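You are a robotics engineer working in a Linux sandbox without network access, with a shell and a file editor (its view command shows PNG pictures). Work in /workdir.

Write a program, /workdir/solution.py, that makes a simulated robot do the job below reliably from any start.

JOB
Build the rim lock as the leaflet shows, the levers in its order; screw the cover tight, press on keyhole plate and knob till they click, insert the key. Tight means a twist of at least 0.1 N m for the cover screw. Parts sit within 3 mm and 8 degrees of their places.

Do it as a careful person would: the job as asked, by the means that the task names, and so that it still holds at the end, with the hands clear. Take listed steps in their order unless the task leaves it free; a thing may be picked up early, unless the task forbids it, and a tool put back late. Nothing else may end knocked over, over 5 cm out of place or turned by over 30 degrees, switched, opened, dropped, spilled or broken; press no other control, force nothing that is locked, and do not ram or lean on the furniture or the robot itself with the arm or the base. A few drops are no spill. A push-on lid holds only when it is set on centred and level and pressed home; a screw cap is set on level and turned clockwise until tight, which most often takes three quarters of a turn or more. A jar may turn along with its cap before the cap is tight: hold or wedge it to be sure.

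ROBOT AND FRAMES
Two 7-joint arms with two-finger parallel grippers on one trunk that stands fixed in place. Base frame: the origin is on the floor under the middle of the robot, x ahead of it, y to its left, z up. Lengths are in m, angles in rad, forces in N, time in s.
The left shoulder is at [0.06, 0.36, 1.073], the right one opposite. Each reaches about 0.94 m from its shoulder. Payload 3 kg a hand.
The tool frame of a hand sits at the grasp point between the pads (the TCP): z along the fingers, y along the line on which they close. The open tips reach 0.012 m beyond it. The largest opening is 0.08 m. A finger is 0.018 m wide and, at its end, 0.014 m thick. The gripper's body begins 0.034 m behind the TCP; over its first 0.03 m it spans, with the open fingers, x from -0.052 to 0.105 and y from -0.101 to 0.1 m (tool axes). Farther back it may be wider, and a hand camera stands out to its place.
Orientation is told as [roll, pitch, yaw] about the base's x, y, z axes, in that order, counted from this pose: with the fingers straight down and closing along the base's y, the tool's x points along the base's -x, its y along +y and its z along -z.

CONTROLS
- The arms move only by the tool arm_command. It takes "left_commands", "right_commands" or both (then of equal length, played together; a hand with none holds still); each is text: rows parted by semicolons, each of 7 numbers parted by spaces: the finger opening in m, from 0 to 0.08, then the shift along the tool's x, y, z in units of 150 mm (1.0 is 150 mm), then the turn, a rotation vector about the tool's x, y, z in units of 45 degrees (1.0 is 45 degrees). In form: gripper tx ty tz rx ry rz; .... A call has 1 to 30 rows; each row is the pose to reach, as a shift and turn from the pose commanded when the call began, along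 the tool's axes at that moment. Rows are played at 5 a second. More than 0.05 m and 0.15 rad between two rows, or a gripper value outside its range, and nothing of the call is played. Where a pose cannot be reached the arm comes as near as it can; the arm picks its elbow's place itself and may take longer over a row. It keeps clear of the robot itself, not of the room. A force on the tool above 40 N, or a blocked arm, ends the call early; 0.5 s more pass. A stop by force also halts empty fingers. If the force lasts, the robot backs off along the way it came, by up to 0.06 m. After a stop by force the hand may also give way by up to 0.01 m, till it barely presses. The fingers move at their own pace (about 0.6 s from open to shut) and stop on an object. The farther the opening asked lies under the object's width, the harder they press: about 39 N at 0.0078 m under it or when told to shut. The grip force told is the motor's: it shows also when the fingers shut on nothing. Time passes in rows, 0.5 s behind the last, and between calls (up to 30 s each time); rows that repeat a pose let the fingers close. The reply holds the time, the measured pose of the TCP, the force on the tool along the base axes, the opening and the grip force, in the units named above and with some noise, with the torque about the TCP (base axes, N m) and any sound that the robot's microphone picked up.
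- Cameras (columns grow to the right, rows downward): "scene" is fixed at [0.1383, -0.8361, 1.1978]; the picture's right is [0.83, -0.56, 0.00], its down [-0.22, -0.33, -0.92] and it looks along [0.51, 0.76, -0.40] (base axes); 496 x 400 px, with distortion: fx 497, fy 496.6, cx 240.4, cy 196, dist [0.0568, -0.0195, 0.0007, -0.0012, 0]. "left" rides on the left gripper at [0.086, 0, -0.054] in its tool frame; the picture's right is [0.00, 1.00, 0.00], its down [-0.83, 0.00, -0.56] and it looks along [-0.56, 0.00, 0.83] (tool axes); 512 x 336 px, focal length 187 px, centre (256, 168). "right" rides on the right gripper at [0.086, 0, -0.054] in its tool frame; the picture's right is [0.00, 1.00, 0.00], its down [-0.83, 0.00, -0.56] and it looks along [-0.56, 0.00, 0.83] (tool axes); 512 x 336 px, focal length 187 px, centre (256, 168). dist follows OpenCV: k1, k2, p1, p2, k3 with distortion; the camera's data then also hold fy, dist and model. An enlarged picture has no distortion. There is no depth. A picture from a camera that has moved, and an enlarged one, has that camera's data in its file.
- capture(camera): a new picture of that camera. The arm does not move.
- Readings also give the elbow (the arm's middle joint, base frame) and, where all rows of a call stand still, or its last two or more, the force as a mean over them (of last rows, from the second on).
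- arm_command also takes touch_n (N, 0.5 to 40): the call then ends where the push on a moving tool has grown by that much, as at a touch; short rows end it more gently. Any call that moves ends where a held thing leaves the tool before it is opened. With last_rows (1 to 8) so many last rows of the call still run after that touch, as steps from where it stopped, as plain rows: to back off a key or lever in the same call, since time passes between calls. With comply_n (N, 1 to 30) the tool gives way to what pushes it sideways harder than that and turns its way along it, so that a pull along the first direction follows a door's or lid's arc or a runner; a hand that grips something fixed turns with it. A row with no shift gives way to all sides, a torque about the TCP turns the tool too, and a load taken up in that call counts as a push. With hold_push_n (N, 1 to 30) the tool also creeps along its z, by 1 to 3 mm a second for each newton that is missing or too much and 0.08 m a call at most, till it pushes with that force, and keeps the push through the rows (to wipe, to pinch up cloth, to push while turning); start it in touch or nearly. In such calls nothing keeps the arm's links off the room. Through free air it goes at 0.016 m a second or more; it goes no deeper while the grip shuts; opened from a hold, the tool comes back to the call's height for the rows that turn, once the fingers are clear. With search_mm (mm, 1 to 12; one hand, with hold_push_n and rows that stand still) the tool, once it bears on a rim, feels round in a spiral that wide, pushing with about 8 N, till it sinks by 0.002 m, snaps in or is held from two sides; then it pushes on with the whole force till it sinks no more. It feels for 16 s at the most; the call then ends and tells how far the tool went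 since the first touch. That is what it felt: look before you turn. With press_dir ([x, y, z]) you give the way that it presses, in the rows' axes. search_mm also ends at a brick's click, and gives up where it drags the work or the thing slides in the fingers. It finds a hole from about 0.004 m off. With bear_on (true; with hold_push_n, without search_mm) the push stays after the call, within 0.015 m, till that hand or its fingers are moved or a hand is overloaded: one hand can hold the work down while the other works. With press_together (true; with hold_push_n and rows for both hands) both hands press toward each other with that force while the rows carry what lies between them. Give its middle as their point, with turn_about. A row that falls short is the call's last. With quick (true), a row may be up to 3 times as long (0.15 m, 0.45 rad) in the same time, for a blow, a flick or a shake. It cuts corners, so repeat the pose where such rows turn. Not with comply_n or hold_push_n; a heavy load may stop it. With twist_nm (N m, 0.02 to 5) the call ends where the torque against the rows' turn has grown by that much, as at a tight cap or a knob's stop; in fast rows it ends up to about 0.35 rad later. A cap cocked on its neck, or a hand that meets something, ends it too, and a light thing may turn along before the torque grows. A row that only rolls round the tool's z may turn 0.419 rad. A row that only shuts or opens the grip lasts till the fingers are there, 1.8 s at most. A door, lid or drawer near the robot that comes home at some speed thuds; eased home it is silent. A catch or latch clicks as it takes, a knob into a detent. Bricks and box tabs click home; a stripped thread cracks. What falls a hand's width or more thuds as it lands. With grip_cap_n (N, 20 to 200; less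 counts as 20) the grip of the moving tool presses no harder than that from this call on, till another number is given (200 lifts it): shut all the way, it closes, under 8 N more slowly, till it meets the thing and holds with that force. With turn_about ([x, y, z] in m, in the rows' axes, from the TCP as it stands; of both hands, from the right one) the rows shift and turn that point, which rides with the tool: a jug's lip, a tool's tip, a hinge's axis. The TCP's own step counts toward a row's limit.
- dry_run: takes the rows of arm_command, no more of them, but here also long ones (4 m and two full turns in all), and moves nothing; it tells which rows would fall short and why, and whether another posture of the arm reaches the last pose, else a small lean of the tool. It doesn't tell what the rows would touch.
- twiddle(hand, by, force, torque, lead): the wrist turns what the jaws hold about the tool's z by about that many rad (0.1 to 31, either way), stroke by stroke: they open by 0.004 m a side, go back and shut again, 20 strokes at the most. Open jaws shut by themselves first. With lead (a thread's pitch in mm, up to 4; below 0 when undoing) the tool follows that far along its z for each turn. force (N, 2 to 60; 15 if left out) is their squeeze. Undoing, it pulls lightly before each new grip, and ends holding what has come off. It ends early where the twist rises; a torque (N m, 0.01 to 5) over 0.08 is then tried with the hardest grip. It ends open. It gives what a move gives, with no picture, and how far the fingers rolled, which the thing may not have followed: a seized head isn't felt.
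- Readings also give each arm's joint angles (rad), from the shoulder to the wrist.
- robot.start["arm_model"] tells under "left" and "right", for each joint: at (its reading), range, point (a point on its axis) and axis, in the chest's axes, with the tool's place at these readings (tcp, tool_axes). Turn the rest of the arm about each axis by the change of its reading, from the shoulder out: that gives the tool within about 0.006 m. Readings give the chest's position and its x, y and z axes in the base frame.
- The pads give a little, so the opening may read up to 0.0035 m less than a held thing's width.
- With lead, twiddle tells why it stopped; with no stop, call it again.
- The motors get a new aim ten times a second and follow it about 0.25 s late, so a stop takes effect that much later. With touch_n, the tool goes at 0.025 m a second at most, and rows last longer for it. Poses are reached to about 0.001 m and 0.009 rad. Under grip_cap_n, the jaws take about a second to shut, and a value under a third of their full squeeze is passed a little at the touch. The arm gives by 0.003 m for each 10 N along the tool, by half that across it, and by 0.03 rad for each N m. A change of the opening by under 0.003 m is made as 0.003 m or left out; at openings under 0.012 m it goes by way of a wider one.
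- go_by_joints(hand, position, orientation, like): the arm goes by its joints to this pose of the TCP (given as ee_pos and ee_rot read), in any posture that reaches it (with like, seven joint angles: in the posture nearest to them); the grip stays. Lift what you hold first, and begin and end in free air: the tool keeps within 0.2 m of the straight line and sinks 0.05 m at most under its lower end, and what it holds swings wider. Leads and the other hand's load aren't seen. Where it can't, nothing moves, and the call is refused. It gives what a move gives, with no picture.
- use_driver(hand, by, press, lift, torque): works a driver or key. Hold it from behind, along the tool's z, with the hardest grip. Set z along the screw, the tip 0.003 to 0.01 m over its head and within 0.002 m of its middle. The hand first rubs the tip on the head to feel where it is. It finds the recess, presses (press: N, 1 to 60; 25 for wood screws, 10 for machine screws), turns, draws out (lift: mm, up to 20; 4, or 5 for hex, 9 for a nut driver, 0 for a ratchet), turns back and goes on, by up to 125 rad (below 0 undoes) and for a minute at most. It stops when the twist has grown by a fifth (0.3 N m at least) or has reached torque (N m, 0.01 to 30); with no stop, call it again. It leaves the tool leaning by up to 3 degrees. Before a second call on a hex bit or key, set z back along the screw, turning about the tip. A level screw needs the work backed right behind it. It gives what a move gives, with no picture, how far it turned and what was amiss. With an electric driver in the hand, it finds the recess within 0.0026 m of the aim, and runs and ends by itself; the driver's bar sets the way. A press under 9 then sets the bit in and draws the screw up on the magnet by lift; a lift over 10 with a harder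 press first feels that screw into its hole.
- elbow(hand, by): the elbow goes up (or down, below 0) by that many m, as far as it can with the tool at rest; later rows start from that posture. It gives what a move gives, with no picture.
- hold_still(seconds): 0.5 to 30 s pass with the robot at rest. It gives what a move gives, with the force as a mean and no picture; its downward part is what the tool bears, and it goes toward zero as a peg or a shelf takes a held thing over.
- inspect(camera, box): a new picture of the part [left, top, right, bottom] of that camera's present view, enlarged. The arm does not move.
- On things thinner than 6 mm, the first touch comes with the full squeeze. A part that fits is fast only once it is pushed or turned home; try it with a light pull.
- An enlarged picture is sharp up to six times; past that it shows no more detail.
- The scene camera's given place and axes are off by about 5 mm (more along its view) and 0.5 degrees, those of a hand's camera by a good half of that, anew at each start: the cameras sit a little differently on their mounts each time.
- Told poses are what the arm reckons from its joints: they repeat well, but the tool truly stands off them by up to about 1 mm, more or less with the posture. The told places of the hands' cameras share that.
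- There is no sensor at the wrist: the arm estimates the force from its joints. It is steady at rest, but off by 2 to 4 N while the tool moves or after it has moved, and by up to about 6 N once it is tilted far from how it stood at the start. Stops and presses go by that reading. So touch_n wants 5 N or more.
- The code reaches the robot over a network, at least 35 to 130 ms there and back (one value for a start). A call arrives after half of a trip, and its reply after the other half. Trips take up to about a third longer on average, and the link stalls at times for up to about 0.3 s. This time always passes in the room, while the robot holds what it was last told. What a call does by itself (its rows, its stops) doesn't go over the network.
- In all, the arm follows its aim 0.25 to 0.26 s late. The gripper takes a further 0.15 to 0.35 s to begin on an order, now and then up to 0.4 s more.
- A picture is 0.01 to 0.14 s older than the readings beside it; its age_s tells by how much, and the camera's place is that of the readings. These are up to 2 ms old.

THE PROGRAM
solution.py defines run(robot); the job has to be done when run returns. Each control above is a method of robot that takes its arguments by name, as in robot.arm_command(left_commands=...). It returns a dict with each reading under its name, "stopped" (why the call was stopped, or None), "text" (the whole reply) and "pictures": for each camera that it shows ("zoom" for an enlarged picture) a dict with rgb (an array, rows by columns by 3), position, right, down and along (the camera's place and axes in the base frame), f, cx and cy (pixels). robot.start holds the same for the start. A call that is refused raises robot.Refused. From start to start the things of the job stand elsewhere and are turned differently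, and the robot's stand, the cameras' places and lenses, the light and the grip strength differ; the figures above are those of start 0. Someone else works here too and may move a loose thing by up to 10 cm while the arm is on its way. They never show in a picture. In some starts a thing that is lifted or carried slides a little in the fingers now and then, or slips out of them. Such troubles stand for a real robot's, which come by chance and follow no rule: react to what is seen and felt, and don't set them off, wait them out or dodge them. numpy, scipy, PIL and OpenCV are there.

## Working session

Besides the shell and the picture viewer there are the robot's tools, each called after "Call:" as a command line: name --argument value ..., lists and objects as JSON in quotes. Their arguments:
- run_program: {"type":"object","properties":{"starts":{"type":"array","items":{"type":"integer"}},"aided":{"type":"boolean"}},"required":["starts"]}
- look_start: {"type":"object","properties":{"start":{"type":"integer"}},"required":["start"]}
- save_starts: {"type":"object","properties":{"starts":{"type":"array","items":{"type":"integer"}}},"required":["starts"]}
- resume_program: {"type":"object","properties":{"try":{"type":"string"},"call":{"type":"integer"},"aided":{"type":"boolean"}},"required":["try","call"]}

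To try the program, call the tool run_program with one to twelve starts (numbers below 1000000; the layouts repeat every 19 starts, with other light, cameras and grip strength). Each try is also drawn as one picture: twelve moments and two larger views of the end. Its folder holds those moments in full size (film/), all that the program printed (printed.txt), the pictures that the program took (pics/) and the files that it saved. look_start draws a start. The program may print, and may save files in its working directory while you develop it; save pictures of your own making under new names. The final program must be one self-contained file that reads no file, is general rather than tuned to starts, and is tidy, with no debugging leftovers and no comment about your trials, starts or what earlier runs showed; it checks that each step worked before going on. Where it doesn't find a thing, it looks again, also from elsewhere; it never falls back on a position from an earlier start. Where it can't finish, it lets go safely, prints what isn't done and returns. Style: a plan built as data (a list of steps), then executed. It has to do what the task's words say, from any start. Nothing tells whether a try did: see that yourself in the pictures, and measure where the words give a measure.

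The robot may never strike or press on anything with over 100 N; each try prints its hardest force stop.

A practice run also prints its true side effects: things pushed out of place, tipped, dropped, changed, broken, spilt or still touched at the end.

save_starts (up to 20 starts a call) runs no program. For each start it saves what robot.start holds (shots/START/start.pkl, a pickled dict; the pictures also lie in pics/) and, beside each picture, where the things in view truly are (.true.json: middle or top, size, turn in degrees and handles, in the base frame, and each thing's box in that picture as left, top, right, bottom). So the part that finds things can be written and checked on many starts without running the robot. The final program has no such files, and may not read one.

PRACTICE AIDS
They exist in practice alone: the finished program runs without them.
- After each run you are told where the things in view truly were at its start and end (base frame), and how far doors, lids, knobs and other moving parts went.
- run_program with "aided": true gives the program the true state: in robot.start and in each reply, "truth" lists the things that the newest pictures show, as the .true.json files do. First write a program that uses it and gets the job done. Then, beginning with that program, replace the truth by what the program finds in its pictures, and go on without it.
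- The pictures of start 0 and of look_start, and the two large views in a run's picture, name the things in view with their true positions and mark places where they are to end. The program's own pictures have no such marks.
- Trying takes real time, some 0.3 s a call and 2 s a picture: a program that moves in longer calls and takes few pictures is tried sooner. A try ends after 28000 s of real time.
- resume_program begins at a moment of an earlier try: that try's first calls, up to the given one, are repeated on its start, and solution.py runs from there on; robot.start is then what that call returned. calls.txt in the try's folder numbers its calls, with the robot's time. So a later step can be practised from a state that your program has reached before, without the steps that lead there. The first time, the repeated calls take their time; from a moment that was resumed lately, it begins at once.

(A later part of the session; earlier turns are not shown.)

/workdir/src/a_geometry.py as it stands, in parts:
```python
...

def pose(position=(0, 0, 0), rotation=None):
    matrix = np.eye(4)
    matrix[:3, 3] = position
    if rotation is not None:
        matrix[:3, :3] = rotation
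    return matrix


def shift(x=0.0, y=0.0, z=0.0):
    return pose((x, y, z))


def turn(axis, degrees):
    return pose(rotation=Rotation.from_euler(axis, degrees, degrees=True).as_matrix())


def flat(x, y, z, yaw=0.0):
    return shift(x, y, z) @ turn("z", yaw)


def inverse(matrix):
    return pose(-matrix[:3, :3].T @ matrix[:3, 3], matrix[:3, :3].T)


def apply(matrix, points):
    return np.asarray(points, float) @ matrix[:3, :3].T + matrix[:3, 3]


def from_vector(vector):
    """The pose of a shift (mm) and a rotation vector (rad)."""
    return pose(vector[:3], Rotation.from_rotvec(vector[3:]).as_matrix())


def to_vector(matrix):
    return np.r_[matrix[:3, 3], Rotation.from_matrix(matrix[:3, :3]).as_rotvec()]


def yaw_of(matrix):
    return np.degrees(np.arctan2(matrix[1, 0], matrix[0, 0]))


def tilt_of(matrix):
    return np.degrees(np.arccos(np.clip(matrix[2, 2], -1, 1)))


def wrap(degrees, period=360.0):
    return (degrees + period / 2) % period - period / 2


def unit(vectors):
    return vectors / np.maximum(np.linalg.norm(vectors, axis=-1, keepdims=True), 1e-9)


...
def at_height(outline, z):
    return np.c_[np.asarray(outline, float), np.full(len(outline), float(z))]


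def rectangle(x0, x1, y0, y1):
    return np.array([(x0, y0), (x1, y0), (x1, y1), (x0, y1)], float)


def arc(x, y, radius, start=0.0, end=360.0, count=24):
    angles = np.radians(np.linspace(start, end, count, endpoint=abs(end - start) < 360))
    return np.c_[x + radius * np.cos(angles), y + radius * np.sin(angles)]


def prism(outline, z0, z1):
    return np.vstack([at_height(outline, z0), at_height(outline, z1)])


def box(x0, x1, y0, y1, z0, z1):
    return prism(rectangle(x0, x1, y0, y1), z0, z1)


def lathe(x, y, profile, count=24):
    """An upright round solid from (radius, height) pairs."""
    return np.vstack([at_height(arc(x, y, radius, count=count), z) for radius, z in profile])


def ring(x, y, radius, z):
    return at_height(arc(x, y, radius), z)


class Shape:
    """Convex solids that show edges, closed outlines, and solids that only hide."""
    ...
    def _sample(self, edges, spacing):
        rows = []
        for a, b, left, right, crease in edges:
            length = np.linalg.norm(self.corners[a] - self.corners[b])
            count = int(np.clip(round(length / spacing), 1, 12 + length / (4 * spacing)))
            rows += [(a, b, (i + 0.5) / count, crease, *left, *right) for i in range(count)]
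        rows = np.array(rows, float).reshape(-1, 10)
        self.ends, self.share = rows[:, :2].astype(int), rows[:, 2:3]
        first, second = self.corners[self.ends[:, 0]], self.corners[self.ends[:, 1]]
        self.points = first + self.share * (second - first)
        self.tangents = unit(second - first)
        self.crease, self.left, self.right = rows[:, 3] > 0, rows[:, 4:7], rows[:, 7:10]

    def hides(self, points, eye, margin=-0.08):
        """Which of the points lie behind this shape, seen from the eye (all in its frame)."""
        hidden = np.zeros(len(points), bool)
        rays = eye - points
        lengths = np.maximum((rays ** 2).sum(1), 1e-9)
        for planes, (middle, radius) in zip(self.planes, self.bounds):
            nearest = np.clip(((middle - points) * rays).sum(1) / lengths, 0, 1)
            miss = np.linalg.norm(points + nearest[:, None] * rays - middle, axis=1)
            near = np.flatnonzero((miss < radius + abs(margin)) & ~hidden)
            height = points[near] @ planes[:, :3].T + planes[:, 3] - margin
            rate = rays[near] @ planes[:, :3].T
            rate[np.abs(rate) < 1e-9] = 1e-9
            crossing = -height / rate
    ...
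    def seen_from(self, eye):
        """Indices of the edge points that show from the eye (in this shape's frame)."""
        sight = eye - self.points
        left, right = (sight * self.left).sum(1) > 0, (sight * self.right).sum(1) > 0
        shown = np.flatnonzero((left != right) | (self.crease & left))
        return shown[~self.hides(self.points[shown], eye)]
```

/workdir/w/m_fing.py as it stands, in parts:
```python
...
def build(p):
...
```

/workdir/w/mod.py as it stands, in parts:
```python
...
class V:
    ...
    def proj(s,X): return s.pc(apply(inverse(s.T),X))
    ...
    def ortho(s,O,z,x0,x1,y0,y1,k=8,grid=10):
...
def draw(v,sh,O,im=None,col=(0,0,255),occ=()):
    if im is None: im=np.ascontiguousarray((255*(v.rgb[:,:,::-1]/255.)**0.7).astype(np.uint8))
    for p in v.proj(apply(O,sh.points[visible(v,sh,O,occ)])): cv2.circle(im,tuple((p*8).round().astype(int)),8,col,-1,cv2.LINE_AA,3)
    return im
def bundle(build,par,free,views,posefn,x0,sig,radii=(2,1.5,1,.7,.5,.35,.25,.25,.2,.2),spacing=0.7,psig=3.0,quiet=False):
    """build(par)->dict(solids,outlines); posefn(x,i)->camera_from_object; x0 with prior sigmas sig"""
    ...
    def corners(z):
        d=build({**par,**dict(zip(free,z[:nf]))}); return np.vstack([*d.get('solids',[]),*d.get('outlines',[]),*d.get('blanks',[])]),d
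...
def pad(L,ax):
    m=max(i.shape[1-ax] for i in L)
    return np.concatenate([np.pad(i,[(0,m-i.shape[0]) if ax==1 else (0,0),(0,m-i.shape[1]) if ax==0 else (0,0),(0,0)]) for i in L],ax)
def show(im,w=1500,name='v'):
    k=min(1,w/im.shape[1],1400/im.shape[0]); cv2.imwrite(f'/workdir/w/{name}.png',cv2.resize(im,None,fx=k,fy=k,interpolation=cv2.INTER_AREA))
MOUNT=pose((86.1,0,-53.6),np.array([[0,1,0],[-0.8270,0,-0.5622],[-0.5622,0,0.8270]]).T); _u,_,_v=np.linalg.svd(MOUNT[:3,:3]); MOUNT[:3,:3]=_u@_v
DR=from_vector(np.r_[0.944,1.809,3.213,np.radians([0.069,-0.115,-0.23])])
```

View /workdir/w/v.png

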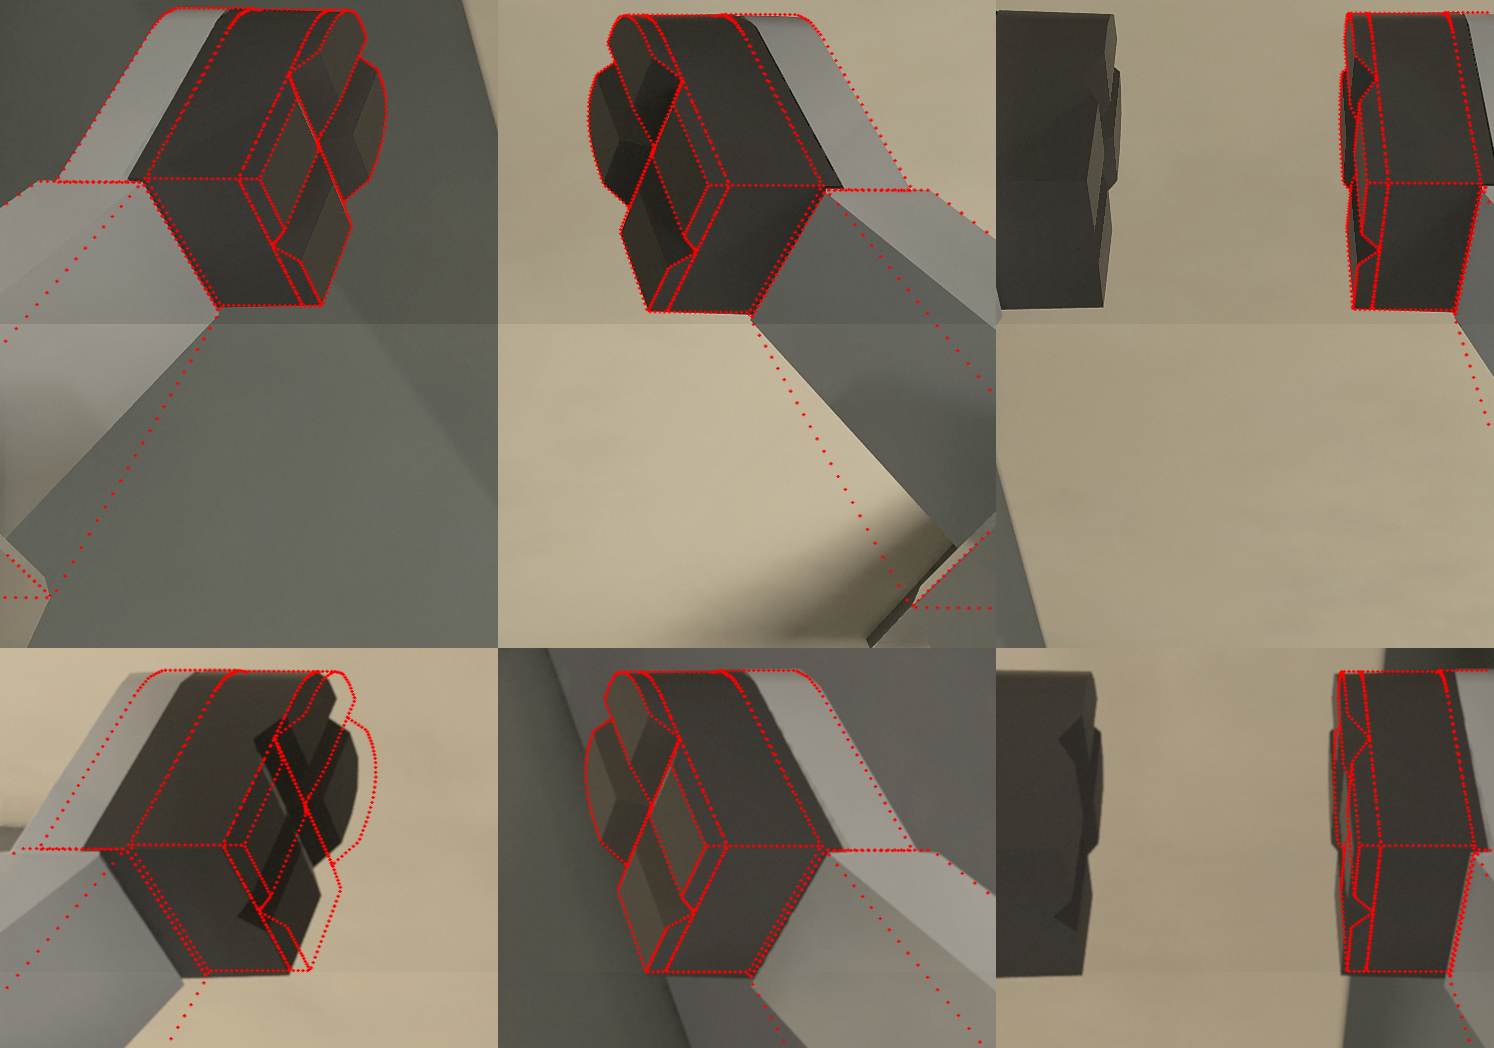

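```bash
cd /workdir; python3 - <<'E'
s=open('src/a_geometry.py').read()
s=s.replace('''        rows = np.array(rows, float).reshape(-1, 10)
        self.ends, self.share = rows[:, :2].astype(int), rows[:, 2:3]
        first, second = self.corners[self.ends[:, 0]], self.corners[self.ends[:, 1]]
        self.points = first + self.share * (second - first)
        self.tangents = unit(second - first)
        self.crease, self.left, self.right = rows[:, 3] > 0, rows[:, 4:7], rows[:, 7:10]
''','''        rows = np.array(rows, float).reshape(-1, 10)
        first, second = (self.corners[rows[:, i].astype(int)] for i in (0, 1))
        points = first + rows[:, 2:3] * (second - first)
        real = ~self.contains(points, -0.08)
        for face, other in ((rows[:, 4:7], rows[:, 7:10]), (rows[:, 7:10], rows[:, 4:7])):
            beyond = points + 0.2 * unit(other - (other * face).sum(1, keepdims=True) * face)
            goes_on = self.contains(beyond - 0.03 * face) & ~self.contains(beyond + 0.03 * face)
            real &= ~(goes_on & ((other * face).sum(1) < self.CREASE))
        rows = rows[real]
        self.ends, self.share = rows[:, :2].astype(int), rows[:, 2:3]
        self.points, self.tangents = points[real], unit(second - first)[real]
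        self.crease, self.left, self.right = rows[:, 3] > 0, rows[:, 4:7], rows[:, 7:10]

    def contains(self, points, margin=0.0):
        inside = np.zeros(len(points), bool)
        for planes in self.planes:
            inside |= (points @ planes[:, :3].T + planes[:, 3]).max(1) < margin
        return inside
''')
open('src/a_geometry.py','w').write(s)
E
cat > src/c_vision.py <<'E'
from a_geometry import *

# ----------------------------------------------------------------------------
# Finding a shape's pose from the edges in pictures
# ----------------------------------------------------------------------------


class Picture:
    """One picture with its camera's pose; `blockers` lists the (shape, pose) pairs in the way."""

    DIRECTIONS = 12
    FAINT = 0.04

    def __init__(self, data, correction=np.eye(4)):
        self.rgb, self.focal = data["rgb"], data["f"]
        self.centre = np.array([data["cx"], data["cy"]]) - 0.5
        axes = Rotation.from_matrix(np.c_[data["right"], data["down"], data["along"]])
        self.told = pose(1000 * np.asarray(data["position"]), axes.as_matrix())
        self.camera = self.told @ correction
        self.blockers = []
        image = cv2.GaussianBlur(np.sqrt(self.rgb.astype(np.float32) + 6), (0, 0), 0.9)
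        self.gx = cv2.Sobel(image, cv2.CV_32F, 1, 0, scale=1 / 8)
        self.gy = cv2.Sobel(image, cv2.CV_32F, 0, 1, scale=1 / 8)
        self._distances = None

    def pixels(self, local):
        return self.centre + self.focal * local[..., :2] / np.maximum(local[..., 2:], 1.0)

    def project(self, points):
        return self.pixels(apply(inverse(self.camera), points))

    def inside(self, pixels, border=2):
        size = np.array(self.rgb.shape[1::-1])
        return ((pixels >= border) & (pixels <= size - 1 - border)).all(-1)

    def on_plane(self, pixels, z):
        """Where the rays through these pixels meet the level plane at height z."""
        rays = np.c_[(np.atleast_2d(pixels) - self.centre) / self.focal,
                     np.ones(len(np.atleast_2d(pixels)))] @ self.camera[:3, :3].T
        return self.camera[:3, 3] + rays * ((z - self.camera[2, 3]) / rays[:, 2:])

    def unblocked(self, points, margin=0.5):
        free = self.inside(self.project(points))
        for shape, place in self.blockers:
            back = inverse(place)
            free[free] = ~shape.hides(apply(back, points[free]),
                                      apply(back, self.camera[:3, 3]), margin)
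        return free

    def edges_of(self, shape, place):
        """The shape's edge points that show here, and their normals in the picture."""
        shown = shape.seen_from(apply(inverse(place), self.camera[:3, 3]))
        shown = shown[self.unblocked(apply(place, shape.points[shown]))]
        points = shape.points[shown]
        along = (self.project(apply(place, points + 0.05 * shape.tangents[shown]))
                 - self.project(apply(place, points)))
        length = np.linalg.norm(along, axis=1)
        keep = length > 0.3 * np.max(length, initial=0)
        return points[keep], unit(along[keep]) @ np.array([[0.0, 1.0], [-1.0, 0.0]])

    def nearest_edges(self, pixels, normals, reach):
        """Offset along each normal to the best edge within reach (px), and its strength."""
        steps = np.arange(-int(reach) - 2, int(reach) + 3)
        where = (pixels[:, None] + steps[None, :, None] * normals[:, None]).astype(np.float32)
        gx, gy = (cv2.remap(g, where[..., 0], where[..., 1], cv2.INTER_LINEAR)
                  for g in (self.gx, self.gy))
        nx, ny = normals[:, 0, None, None], normals[:, 1, None, None]
        across = np.linalg.norm(gx * nx + gy * ny, axis=2)
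        along = np.linalg.norm(gx * ny - gy * nx, axis=2)[:, 1:-1]
        before, here, after = across[:, :-2], across[:, 1:-1], across[:, 2:]
        peak = (here > before) & (here >= after) & (here > self.FAINT) & (along < 0.6 * here)
        offset = steps[1:-1] + 0.5 * (before - after) / np.minimum(before - 2 * here + after, -1e-6)
        strength = np.where(peak, here / (here + 0.15), 0)
        best = (strength * np.exp(-2 * (offset / (reach + 1)) ** 2)).argmax(1)
        rows = np.arange(len(pixels))
        return offset[rows, best], strength[rows, best]

    def edge_distances(self):
        """For each direction, a map of the distance (px) to the nearest edge of that direction."""
        if self._distances is None:
            xx, yy, xy = ((a * b).sum(2) for a, b in
                          ((self.gx, self.gx), (self.gy, self.gy), (self.gx, self.gy)))
            angle = 0.5 * np.arctan2(2 * xy, xx - yy)
            size = np.sqrt(0.5 * (xx + yy + np.hypot(xx - yy, 2 * xy)))
            floor = max(0.09, 3.5 * float(np.median(size)))
            dx, dy = ((400 * size * f(angle)).astype(np.int16) for f in (np.cos, np.sin))
            edges = cv2.Canny(dx, dy, 400 * floor, 640 * floor, L2gradient=True) > 0
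            maps = []
            for k in range(self.DIRECTIONS):
                fits = edges & (np.abs(wrap(np.degrees(angle) - 180 * k / self.DIRECTIONS, 180)) < 16)
                maps.append(cv2.distanceTransform((~fits).astype(np.uint8), cv2.DIST_L2, 3))
            self._distances = np.minimum(maps, 1000)
        return self._distances


def grid(*spans):
    """All shifts on a grid; each span is (reach, step) for one axis."""
    axes = [np.arange(-(reach // step), reach // step + 1) * step for reach, step in spans]
    shifts = np.stack(np.meshgrid(*axes, indexing="ij"), -1).reshape(-1, len(spans))
    return np.pad(shifts, ((0, 0), (0, 3 - len(spans))))


def best_guesses(pictures, shape, places, shifts, slack, count=4):
    """Tries every shift (base axes) of every place; gives the best poses that differ."""
    scores = np.zeros((len(places), len(shifts)), np.float32)
    for row, place in enumerate(places):
        total = 0
        for picture in pictures:
            points, normals = picture.edges_of(shape, place)
            every = slice(None, None, 1 + len(points) // 140)
            weight = every.step
            points, normals = points[every], normals[every]
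            if not len(points):
                continue
            local = apply(inverse(picture.camera) @ place, points).astype(np.float32)
            moves = (shifts @ picture.camera[:3, :3]).astype(np.float32)
            maps = picture.edge_distances()
            which = np.round(np.arctan2(normals[:, 1], normals[:, 0]) / np.pi * len(maps))
            pixels = np.rint(picture.pixels(local + moves[:, None])).astype(np.int32)
            u = np.clip(pixels[..., 0], 0, maps.shape[2] - 1)
            v = np.clip(pixels[..., 1], 0, maps.shape[1] - 1)
            spread = max(1.0, slack * picture.focal / np.median(local[:, 2]))
            near = 1 / (1 + (maps[which.astype(int) % len(maps), v, u] / spread) ** 2) ** 2
            scores[row] += weight * np.where(picture.inside(pixels, 0), near, 0.15).sum(1)
            total += weight * len(points)
        scores[row] /= total + 10
    guesses = []
    probe = shape.corners[:: 1 + len(shape.corners) // 20]
    for index in np.argsort(-scores, axis=None)[:400]:
        row, column = np.unravel_index(index, scores.shape)
        guess = pose(shifts[column]) @ places[row]
        if all(np.abs(apply(guess, probe) - apply(other, probe)).max() > 2.5 * slack
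               for other in guesses):
            guesses.append(guess)
        if len(guesses) == count:
            break
    return guesses


class Fit:
    """A fitted pose; `share` is the part of the expected edges that was found."""

    def __init__(self, place, share, count):
        self.pose, self.share, self.count = place, share, count


def refine(pictures, shape, guess, doubt, reaches=(2.0, 1.2, 0.8, 0.5, 0.35, 0.3),
           prior=None, frame=np.eye(4)):
    """Pulls the shape onto the edges.

    `doubt` gives the spread (mm, degrees) round the prior pose, along and about the axes of
    `frame`, which is given in the shape's frame.
    """
    anchor = (guess if prior is None else prior) @ frame
    stiffness = 1 / np.r_[doubt[:3], np.radians(doubt[3:])] ** 2
    place, back = guess @ frame, inverse(frame)
    share, count = 0.0, 0
    for reach in reaches:
        slopes, misses, weights, limits = [], [], [], []
        for picture in pictures:
            points, normals = picture.edges_of(shape, place @ back)
            if not len(points):
                continue
            points = apply(back, points)
            view = inverse(picture.camera) @ place
            local = apply(view, points)
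            scale = picture.focal / local[:, 2]
            offset, strength = picture.nearest_edges(picture.pixels(local), normals,
                                                     max(1.0, reach * np.median(scale)))
            pull = np.c_[normals, -(normals * local[:, :2]).sum(1) / local[:, 2]] @ view[:3, :3]
            slopes.append(np.c_[pull, np.cross(points, pull)])
            misses.append(offset / scale)
            weights.append(strength / (0.2 ** 2 + (1.0 / scale) ** 2))
            limits.append(np.maximum(reach, 1.5 / scale))
        if not slopes:
            return Fit(guess, 0.0, 0)
        slope, miss, weight, limit = map(np.concatenate, (slopes, misses, weights, limits))
        drift, step = to_vector(inverse(anchor) @ place), np.zeros(6)
        for _ in range(5):
            trust = weight / (1 + ((miss - slope @ step) / (0.4 * limit)) ** 2) ** 2
            step = np.linalg.solve(slope.T @ (slope * trust[:, None]) + np.diag(stiffness),
                                   slope.T @ (trust * miss) - stiffness * drift)
        place = place @ from_vector(step)
        found = (weight > 0) & (np.abs(miss - slope @ step) < 0.7 * limit)
        share, count = found.mean(), int(found.sum())
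    return Fit(place @ back, share, count)


def best_fit(pictures, shape, guesses, doubt, **options):
    fits = [refine(pictures, shape, guess, doubt, **options) for guess in guesses]
    return max(fits, key=lambda fit: fit.share * fit.count / (fit.count + 20))
E
cd w; python3 - <<'E'
from m_fing import *
import m_fing
from c_vision import *
import time
p=pickle.load(open('fing.pkl','rb')); p.update(t=9.3,by1=16,bo1=26)
d='/workdir/runs/007_start0/'
h='right';vs=[];F=[]
for n,s in [('80_-1',-1),('80_1',1),('50_-1',-1),('50_1',1),('20_0',1),('20_0',-1)]:
    v=V(d+f'fing_{h}_{n}.pkl'); vs.append(v); F.append(turn('z',90-90*s)@shift(y=v.raw['w']*500))
pf=lambda x,i:inverse(MOUNT@DR@from_vector(x))@F[i]
p,x,sh=bundle(build,p,['by1','bo1','bw1'],vs,pf,np.zeros(6),[.1,.1,.1,.0001,.0001,.0001],radii=(3,3,2,2,1.5,1,1,.7),spacing=0.4)
p,x,sh=bundle(build,p,[k for k in par],vs,pf,np.zeros(6),[.3,.5,.3,.0005,.0005,.0005],radii=(.7,.5,.35,.25,.25,.2,.2),spacing=0.4); print(x[:3],np.degrees(x[3:]))
pickle.dump(p,open('fing.pkl','wb'))
im=[draw(vs[i],sh,vs[i].T@pf(x,i)) for i in(0,)]
for h in ['right','left']:
    t=time.time()
    S=build(p)['solids']; both=Shape([apply(turn('z',a)@shift(y=40.03),s) for s in S for a in(0,180)],spacing=0.6)
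    P=[Picture(pickle.load(open(d+f'fing_{h}_80_{s}.pkl','rb'))) for s in(-1,1)]
    for q in P: q.camera=MOUNT
    g=best_guesses(P,both,[np.eye(4)],grid((9,1),(9,1),(9,1)),0.7)
    f=best_fit(P,both,g,[5,5,5,.4,.4,.4]); D=inverse(MOUNT)@inverse(f.pose)@MOUNT; x=to_vector(D)
    print(h,f.share,f.count,x[:3],np.degrees(x[3:]),time.time()-t)
for s in(-1,1):
    v=V(d+f'fing_left_80_{s}.pkl'); v.T=MOUNT; im.append(draw(v,both,f.pose))
show(pad(im,1),1200)
E
```

```text
n 2656 median |e| 0.04
by1=18.31  bo1=26.09?  bw1=10.45
n 2342 median |e| 0.021
w=8.79  z0=-5.33  zt=12.21  r=4.45  g=2.16  gd=1.60  gz=3.52  t=9.65  T=14.45  bw=9.06  by0=8.16  by1=18.52  bw1=10.46  bo=15.62  bo1=26.39?  bz=-5.82  y0=0.06  w2=8.83  zt2=12.10?  r2=4.29?
[ 0.097 -0.274 -0.078] [ 0.003 -0.002 -0.047]
right 0.9453836150845254 727 [0.966 1.565 3.146] [ 0.091 -0.086 -0.3  ] 1.1131670475006104
left 0.9512516469038208 722 [2.445 1.245 5.834] [-0.04  -0.036  0.03 ] 0.8111307621002197
```

View /workdir/w/v.png

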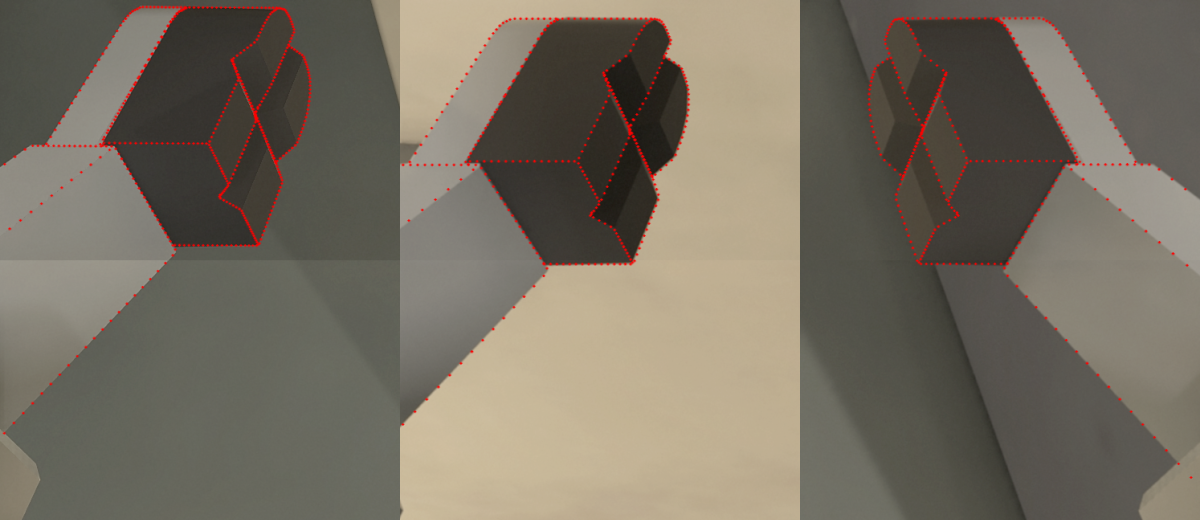

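```bash
cd /workdir/w
cat >> mod.py <<'E'
DR=from_vector(np.r_[0.966,1.565,3.146,np.radians([0.08,-0.1,-0.27])])
DL=from_vector(np.r_[2.445,1.245,5.834,np.radians([-0.04,-0.036,0.03])])
def LV(n,D,run='007'):
    v=V(f'/workdir/runs/{run}_start0/{n}.pkl'); v.told=v.told@D; v.T=v.told.copy(); return v
E
python3 - <<'E'
from mod import *
a=LV('red_0',DL).ortho(flat(678,149,755.8,-101),3,-42,42,-18,18,k=9,grid=5)
b=LV('bolt_0',DL).ortho(flat(858,135,740,-96),3,-65,65,-18,30,k=8,grid=10)
c=LV('latch_0',DL).ortho(flat(845,304,740,-95),19,-60,60,-28,20,k=8,grid=10)
c2=LV('bolts_top',DL,'006').ortho(flat(845,304,740,-95),8,-60,60,-18,24,k=8,grid=10)
d=LV('fol_0',DL).ortho(flat(657,389,740,-71),20,-18,18,-22,20,k=9,grid=5)
e=LV('fol_1',DL).ortho(flat(657,389,740,-71),9,-18,22,-22,20,k=9,grid=5)
f=LV('link_0',DR).ortho(flat(785,-282,756,-92),4,-32,32,-10,10,k=9,grid=5)
show(pad([pad([a,f],1),pad([b,d],1),pad([c,e],1),c2],0),1400)
E
```

```text
(no output)
```

View /workdir/w/v.png

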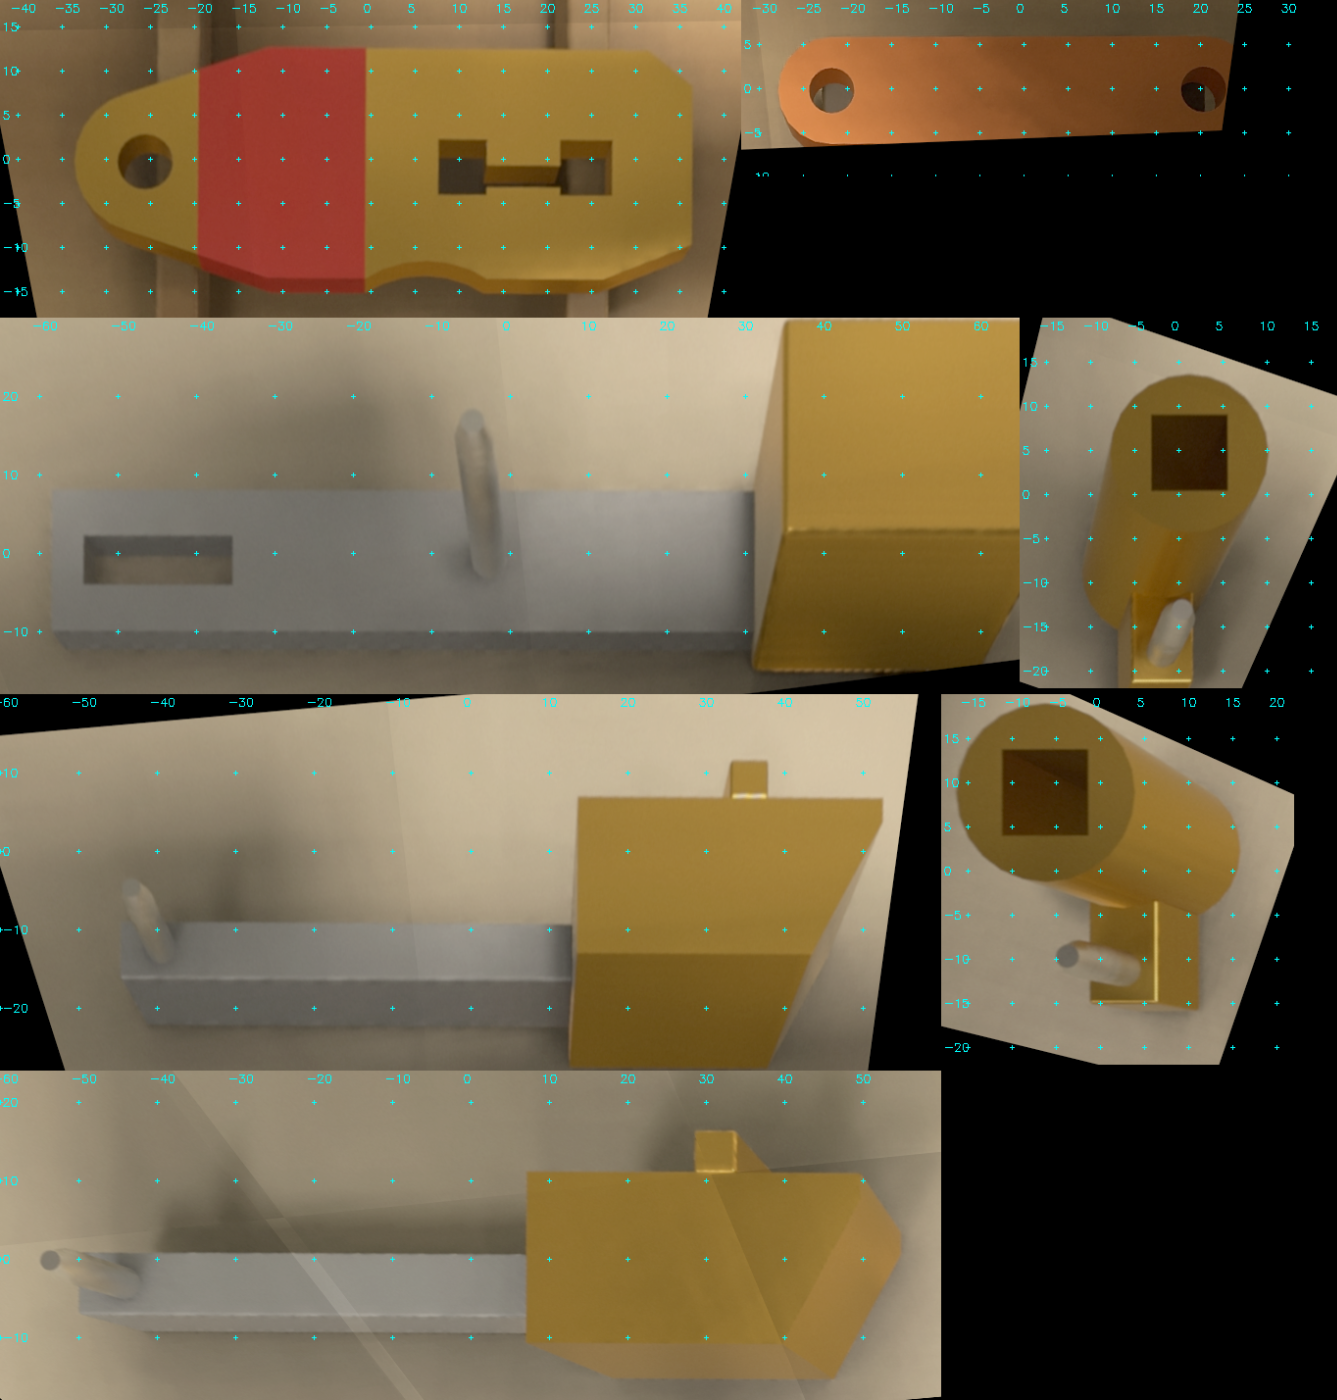

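```bash
cd /workdir/w; cat >> mod.py <<'E'
def fitpart(name,build,par,vs,O,fixed=(),radii=(2.5,2,2,1.5,1.5,1,1,.7,.5,.35,.25,.25,.2,.2),sig=[2,2,.15,.001,.001,.03],psig=2.0,crop=True,sv=0.1):
    n=len(vs); pf=lambda x,i:inverse(vs[i].told)@O@from_vector(x[:6])@from_vector(x[6+6*i:12+6*i])
    S=np.r_[sig,[sv,sv,sv,.0007,.0007,.0007]*n]; print('==',name)
    _,x,_=bundle(build,par,[],vs,pf,np.zeros(6+6*n),S,radii=(3,2.5,2,1.5),spacing=0.5,quiet=True); O=O@from_vector(x[:6])
    p,x,sh=bundle(build,par,[k for k in par if k not in fixed],vs,pf,np.zeros(6+6*n),S,radii=radii[3:],spacing=0.4,psig=psig)
    W=O@from_vector(x[:6]); print('pose',W[:3,3],round(yaw_of(W),2),round(tilt_of(W),2)); ims=[]
    for i,v in enumerate(vs):
        Oi=v.T@pf(x,i); im=draw(v,sh,Oi,occ=()); u=v.proj(apply(Oi,sh.corners)); lo=np.maximum(u.min(0)-15,0).astype(int); hi=(u.max(0)+15).astype(int); ims.append(im[lo[1]:hi[1],lo[0]:hi[0]])
    return ims,W
E
cat > m_left.py <<'E'
from mod import *
G=type('G',(),{})
def ns(p): g=G(); g.__dict__.update(p); return g
def lever(p):
    g=ns(p); o=np.vstack([arc(0,0,g.R,108,252,9),[(g.x1,-g.W),(g.x3,-g.W),(g.L,-g.y3),(g.L,g.y2),(g.x2,g.W),(g.x1,g.W)]])
    return dict(solids=[prism(o,0,g.t)],outlines=[ring(0,0,g.r,g.t),at_height(rectangle(g.a0,g.a1,-g.pw,g.pw),g.t),at_height(rectangle(g.b0,g.b1,-g.pw,g.pw),g.t),at_height([(g.c0,-9),(g.c0,9),(g.c1,9),(g.c1,-9)],g.t)])
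def bolt(p):
    g=ns(p); return dict(solids=[box(g.x0,g.x1,-g.w,g.w,0,g.t),box(g.x1,g.x2,-g.W,g.W,0,g.H),lathe(g.sx,0,[(g.sr,g.t),(g.sr,g.sz),(g.st,g.sh)])],outlines=[at_height(rectangle(g.a0,g.a1,-g.aw,g.aw),g.t)])
def latch(p):
    g=ns(p); return dict(solids=[box(g.x0,g.x1,-g.w,g.w,0,g.t),prism([(g.x1,-g.W),(g.x2,-g.W),(g.x3,g.y3),(g.x3,g.W),(g.x1,g.W)],0,g.H),lathe(g.sx,0,[(g.sr,g.t),(g.sr,g.sz),(g.st,g.sh)]),box(g.l0,g.l1,g.W,g.ly,0,g.lh)])
def fol(p):
    g=ns(p); return dict(solids=[lathe(0,0,[(g.R,0),(g.R,g.H)]),box(-g.w,g.w,g.y0,-7,g.z0,g.t),lathe(0,g.sy,[(g.sr,g.t),(g.sr,g.sz),(g.st,g.sh)])],outlines=[at_height(rectangle(-g.a,g.a,-g.a,g.a),g.H)])
def link(p):
    g=ns(p); return dict(solids=[prism(np.vstack([arc(g.L,0,g.R,-90,90,9),arc(-g.L,0,g.R,90,270,9)]),0,g.t)],outlines=[ring(g.h,0,g.r,g.t),ring(-g.h,0,g.r,g.t)])
if __name__=='__main__':
    R=[]
    i,_=fitpart('lever',lever,dict(R=8,x1=14,W=13,x3=52,L=62,y3=9,y2=8.5,x2=57,t=3.2,r=3.1,a0=33.3,a1=38.6,b0=47.1,b1=53,pw=3.1,c0=6,c1=25),[LV(f'red_{i}',DL) for i in range(3)]+[LV('tray_side',DL,'006')],flat(678,149,755.8,-101)@shift(-25.6,-0.3),sig=[2,2,.5,.001,.001,.03]); R.append(i[:2])
    i,_=fitpart('bolt',bolt,dict(x0=-42,x1=48,w=9,t=3,x2=78,W=12,H=20,sx=13.8,sr=2,sz=18,st=1.2,sh=20,a0=-38,a1=-19,aw=3.1),[LV(f'bolt_{i}',DL) for i in range(2)]+[LV('bolts_top',DL,'006'),LV('bolts_side',DL,'006')],flat(858,135,740,-96)@shift(-16.6,-1),fixed=['x0']); R.append(i[:2])
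    i,_=fitpart('latch',latch,dict(x0=-12,x1=52,w=4,t=8,x2=82,W=10,x3=91,y3=7,H=19,sx=-8,sr=2,sz=16,st=1.2,sh=18,l0=71,l1=75.5,ly=15,lh=18),[LV(f'latch_{i}',DL) for i in range(3)]+[LV('bolts_top',DL,'006')],flat(845,304,740,-95)@shift(-38.2,-3),fixed=['x0']); R.append(i[:2])
    i,_=fitpart('fol',fol,dict(R=9,H=20,w=3.5,y0=-20,z0=0,t=8,sy=-16,sr=2,sz=16,st=1.2,sh=18,a=4.3),[LV(f'fol_{i}',DL) for i in range(3)]+[LV('fol_side',DL,'006')],flat(657,389,740,-71)@shift(1,4.7),fixed=['z0']); R[0]+=i[:2]
    i,_=fitpart('link',link,dict(L=21,R=6,t=4,h=21,r=2.5),[LV(f'link_{i}',DR) for i in range(3)]+[LV('rackB_top',DR,'006')],flat(785,-282,756,-92)@shift(-.7,0),sig=[2,2,.5,.001,.001,.03])
    show(pad([pad(r,1) for r in R],0),1400)
E
python3 m_left.py
```

```text
== lever
n 1951 median |e| 0.038
R=8.08  x1=15.13  W=13.39  x3=50.65  L=62.34  y3=8.53  y2=9.36  x2=57.26  t=3.10  r=3.13  a0=33.43  a1=38.86  b0=47.28  b1=53.19  pw=3.15  c0=6.01  c1=25.13
pose [683.026 174.028 755.183] -101.84 0.13
== bolt
n 2314 median |e| 0.023
x1=48.30  w=9.06  t=2.91  x2=78.15  W=11.76  H=19.77  sx=14.15  sr=2.16  sz=18.54  st=1.30  sh=20.18  a0=-37.85  a1=-18.74  aw=3.13
pose [859.36  151.835 739.48 ] -96.1 0.08
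== latch
n 2182 median |e| 0.03
x1=52.16  w=4.01  t=8.08  x2=82.20  W=10.03  x3=91.26  y3=7.00  H=18.95  sx=-6.03  sr=2.04  sz=15.38  st=0.49  sh=18.23  l0=71.81  l1=76.50  ly=14.89  lh=18.86
pose [845.979 342.627 739.472] -95.32 0.05
== fol
n 1876 median |e| 0.021
R=9.03  H=20.04  w=3.93  y0=-19.92  t=8.18  sy=-16.06  sr=2.09  sz=15.41  st=1.23  sh=17.17  a=4.34
pose [662.505 389.291 739.325] -70.96 0.05
== link
n 1090 median |e| 0.012
L=21.15  R=6.07  t=4.04  h=21.10  r=2.56
pose [ 784.977 -281.452  755.792] -91.84 0.06
```

View /workdir/w/v.png

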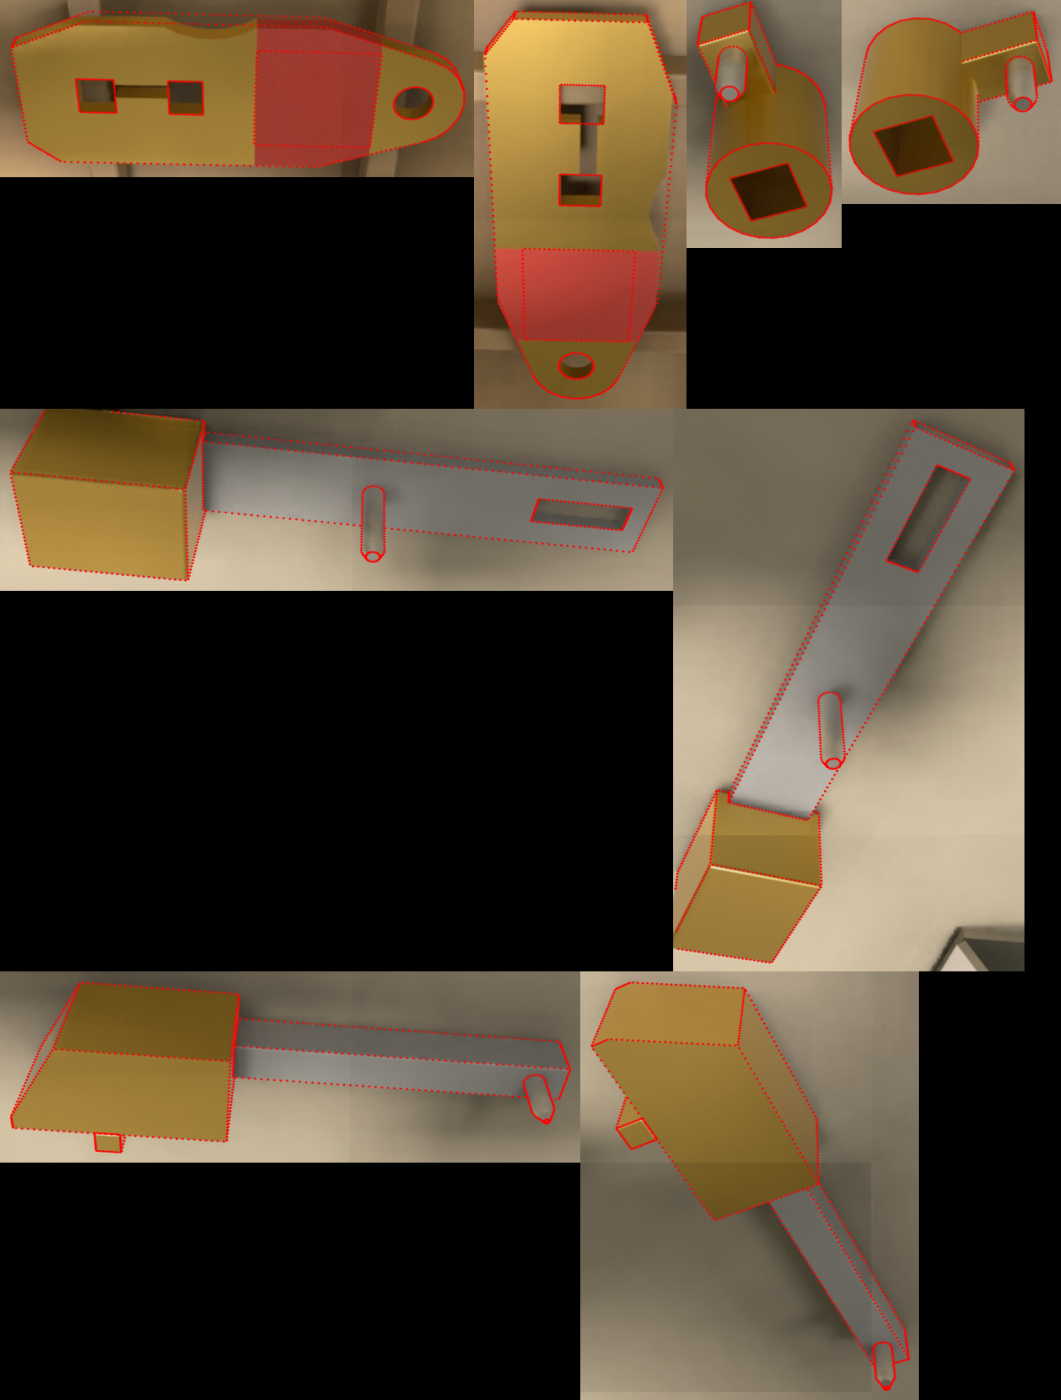

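```bash
cd /workdir/w
python3 - <<'E'
from mod import *
g=lambda n,D=DR:np.ascontiguousarray((255*(LV(n,D).rgb[:,:,::-1]/255.)**0.7).astype(np.uint8))
r1=pad([g('key_0'),g('key_1'),g('key_2'),g('knob_0'),g('knob_1')],1)
r2=pad([g('snib_0'),g('snib_1'),g('plate_0'),g('rose_0',DL),g('spindle_0')],1)
r3=pad([g('screws_0'),g('screws_1')],1)
print(r1.shape,r2.shape,r3.shape)
show(pad([r1,r2,r3],0),1600)
E
```

```text
(582, 1488, 3) (300, 1194, 3) (600, 1086, 3)
```

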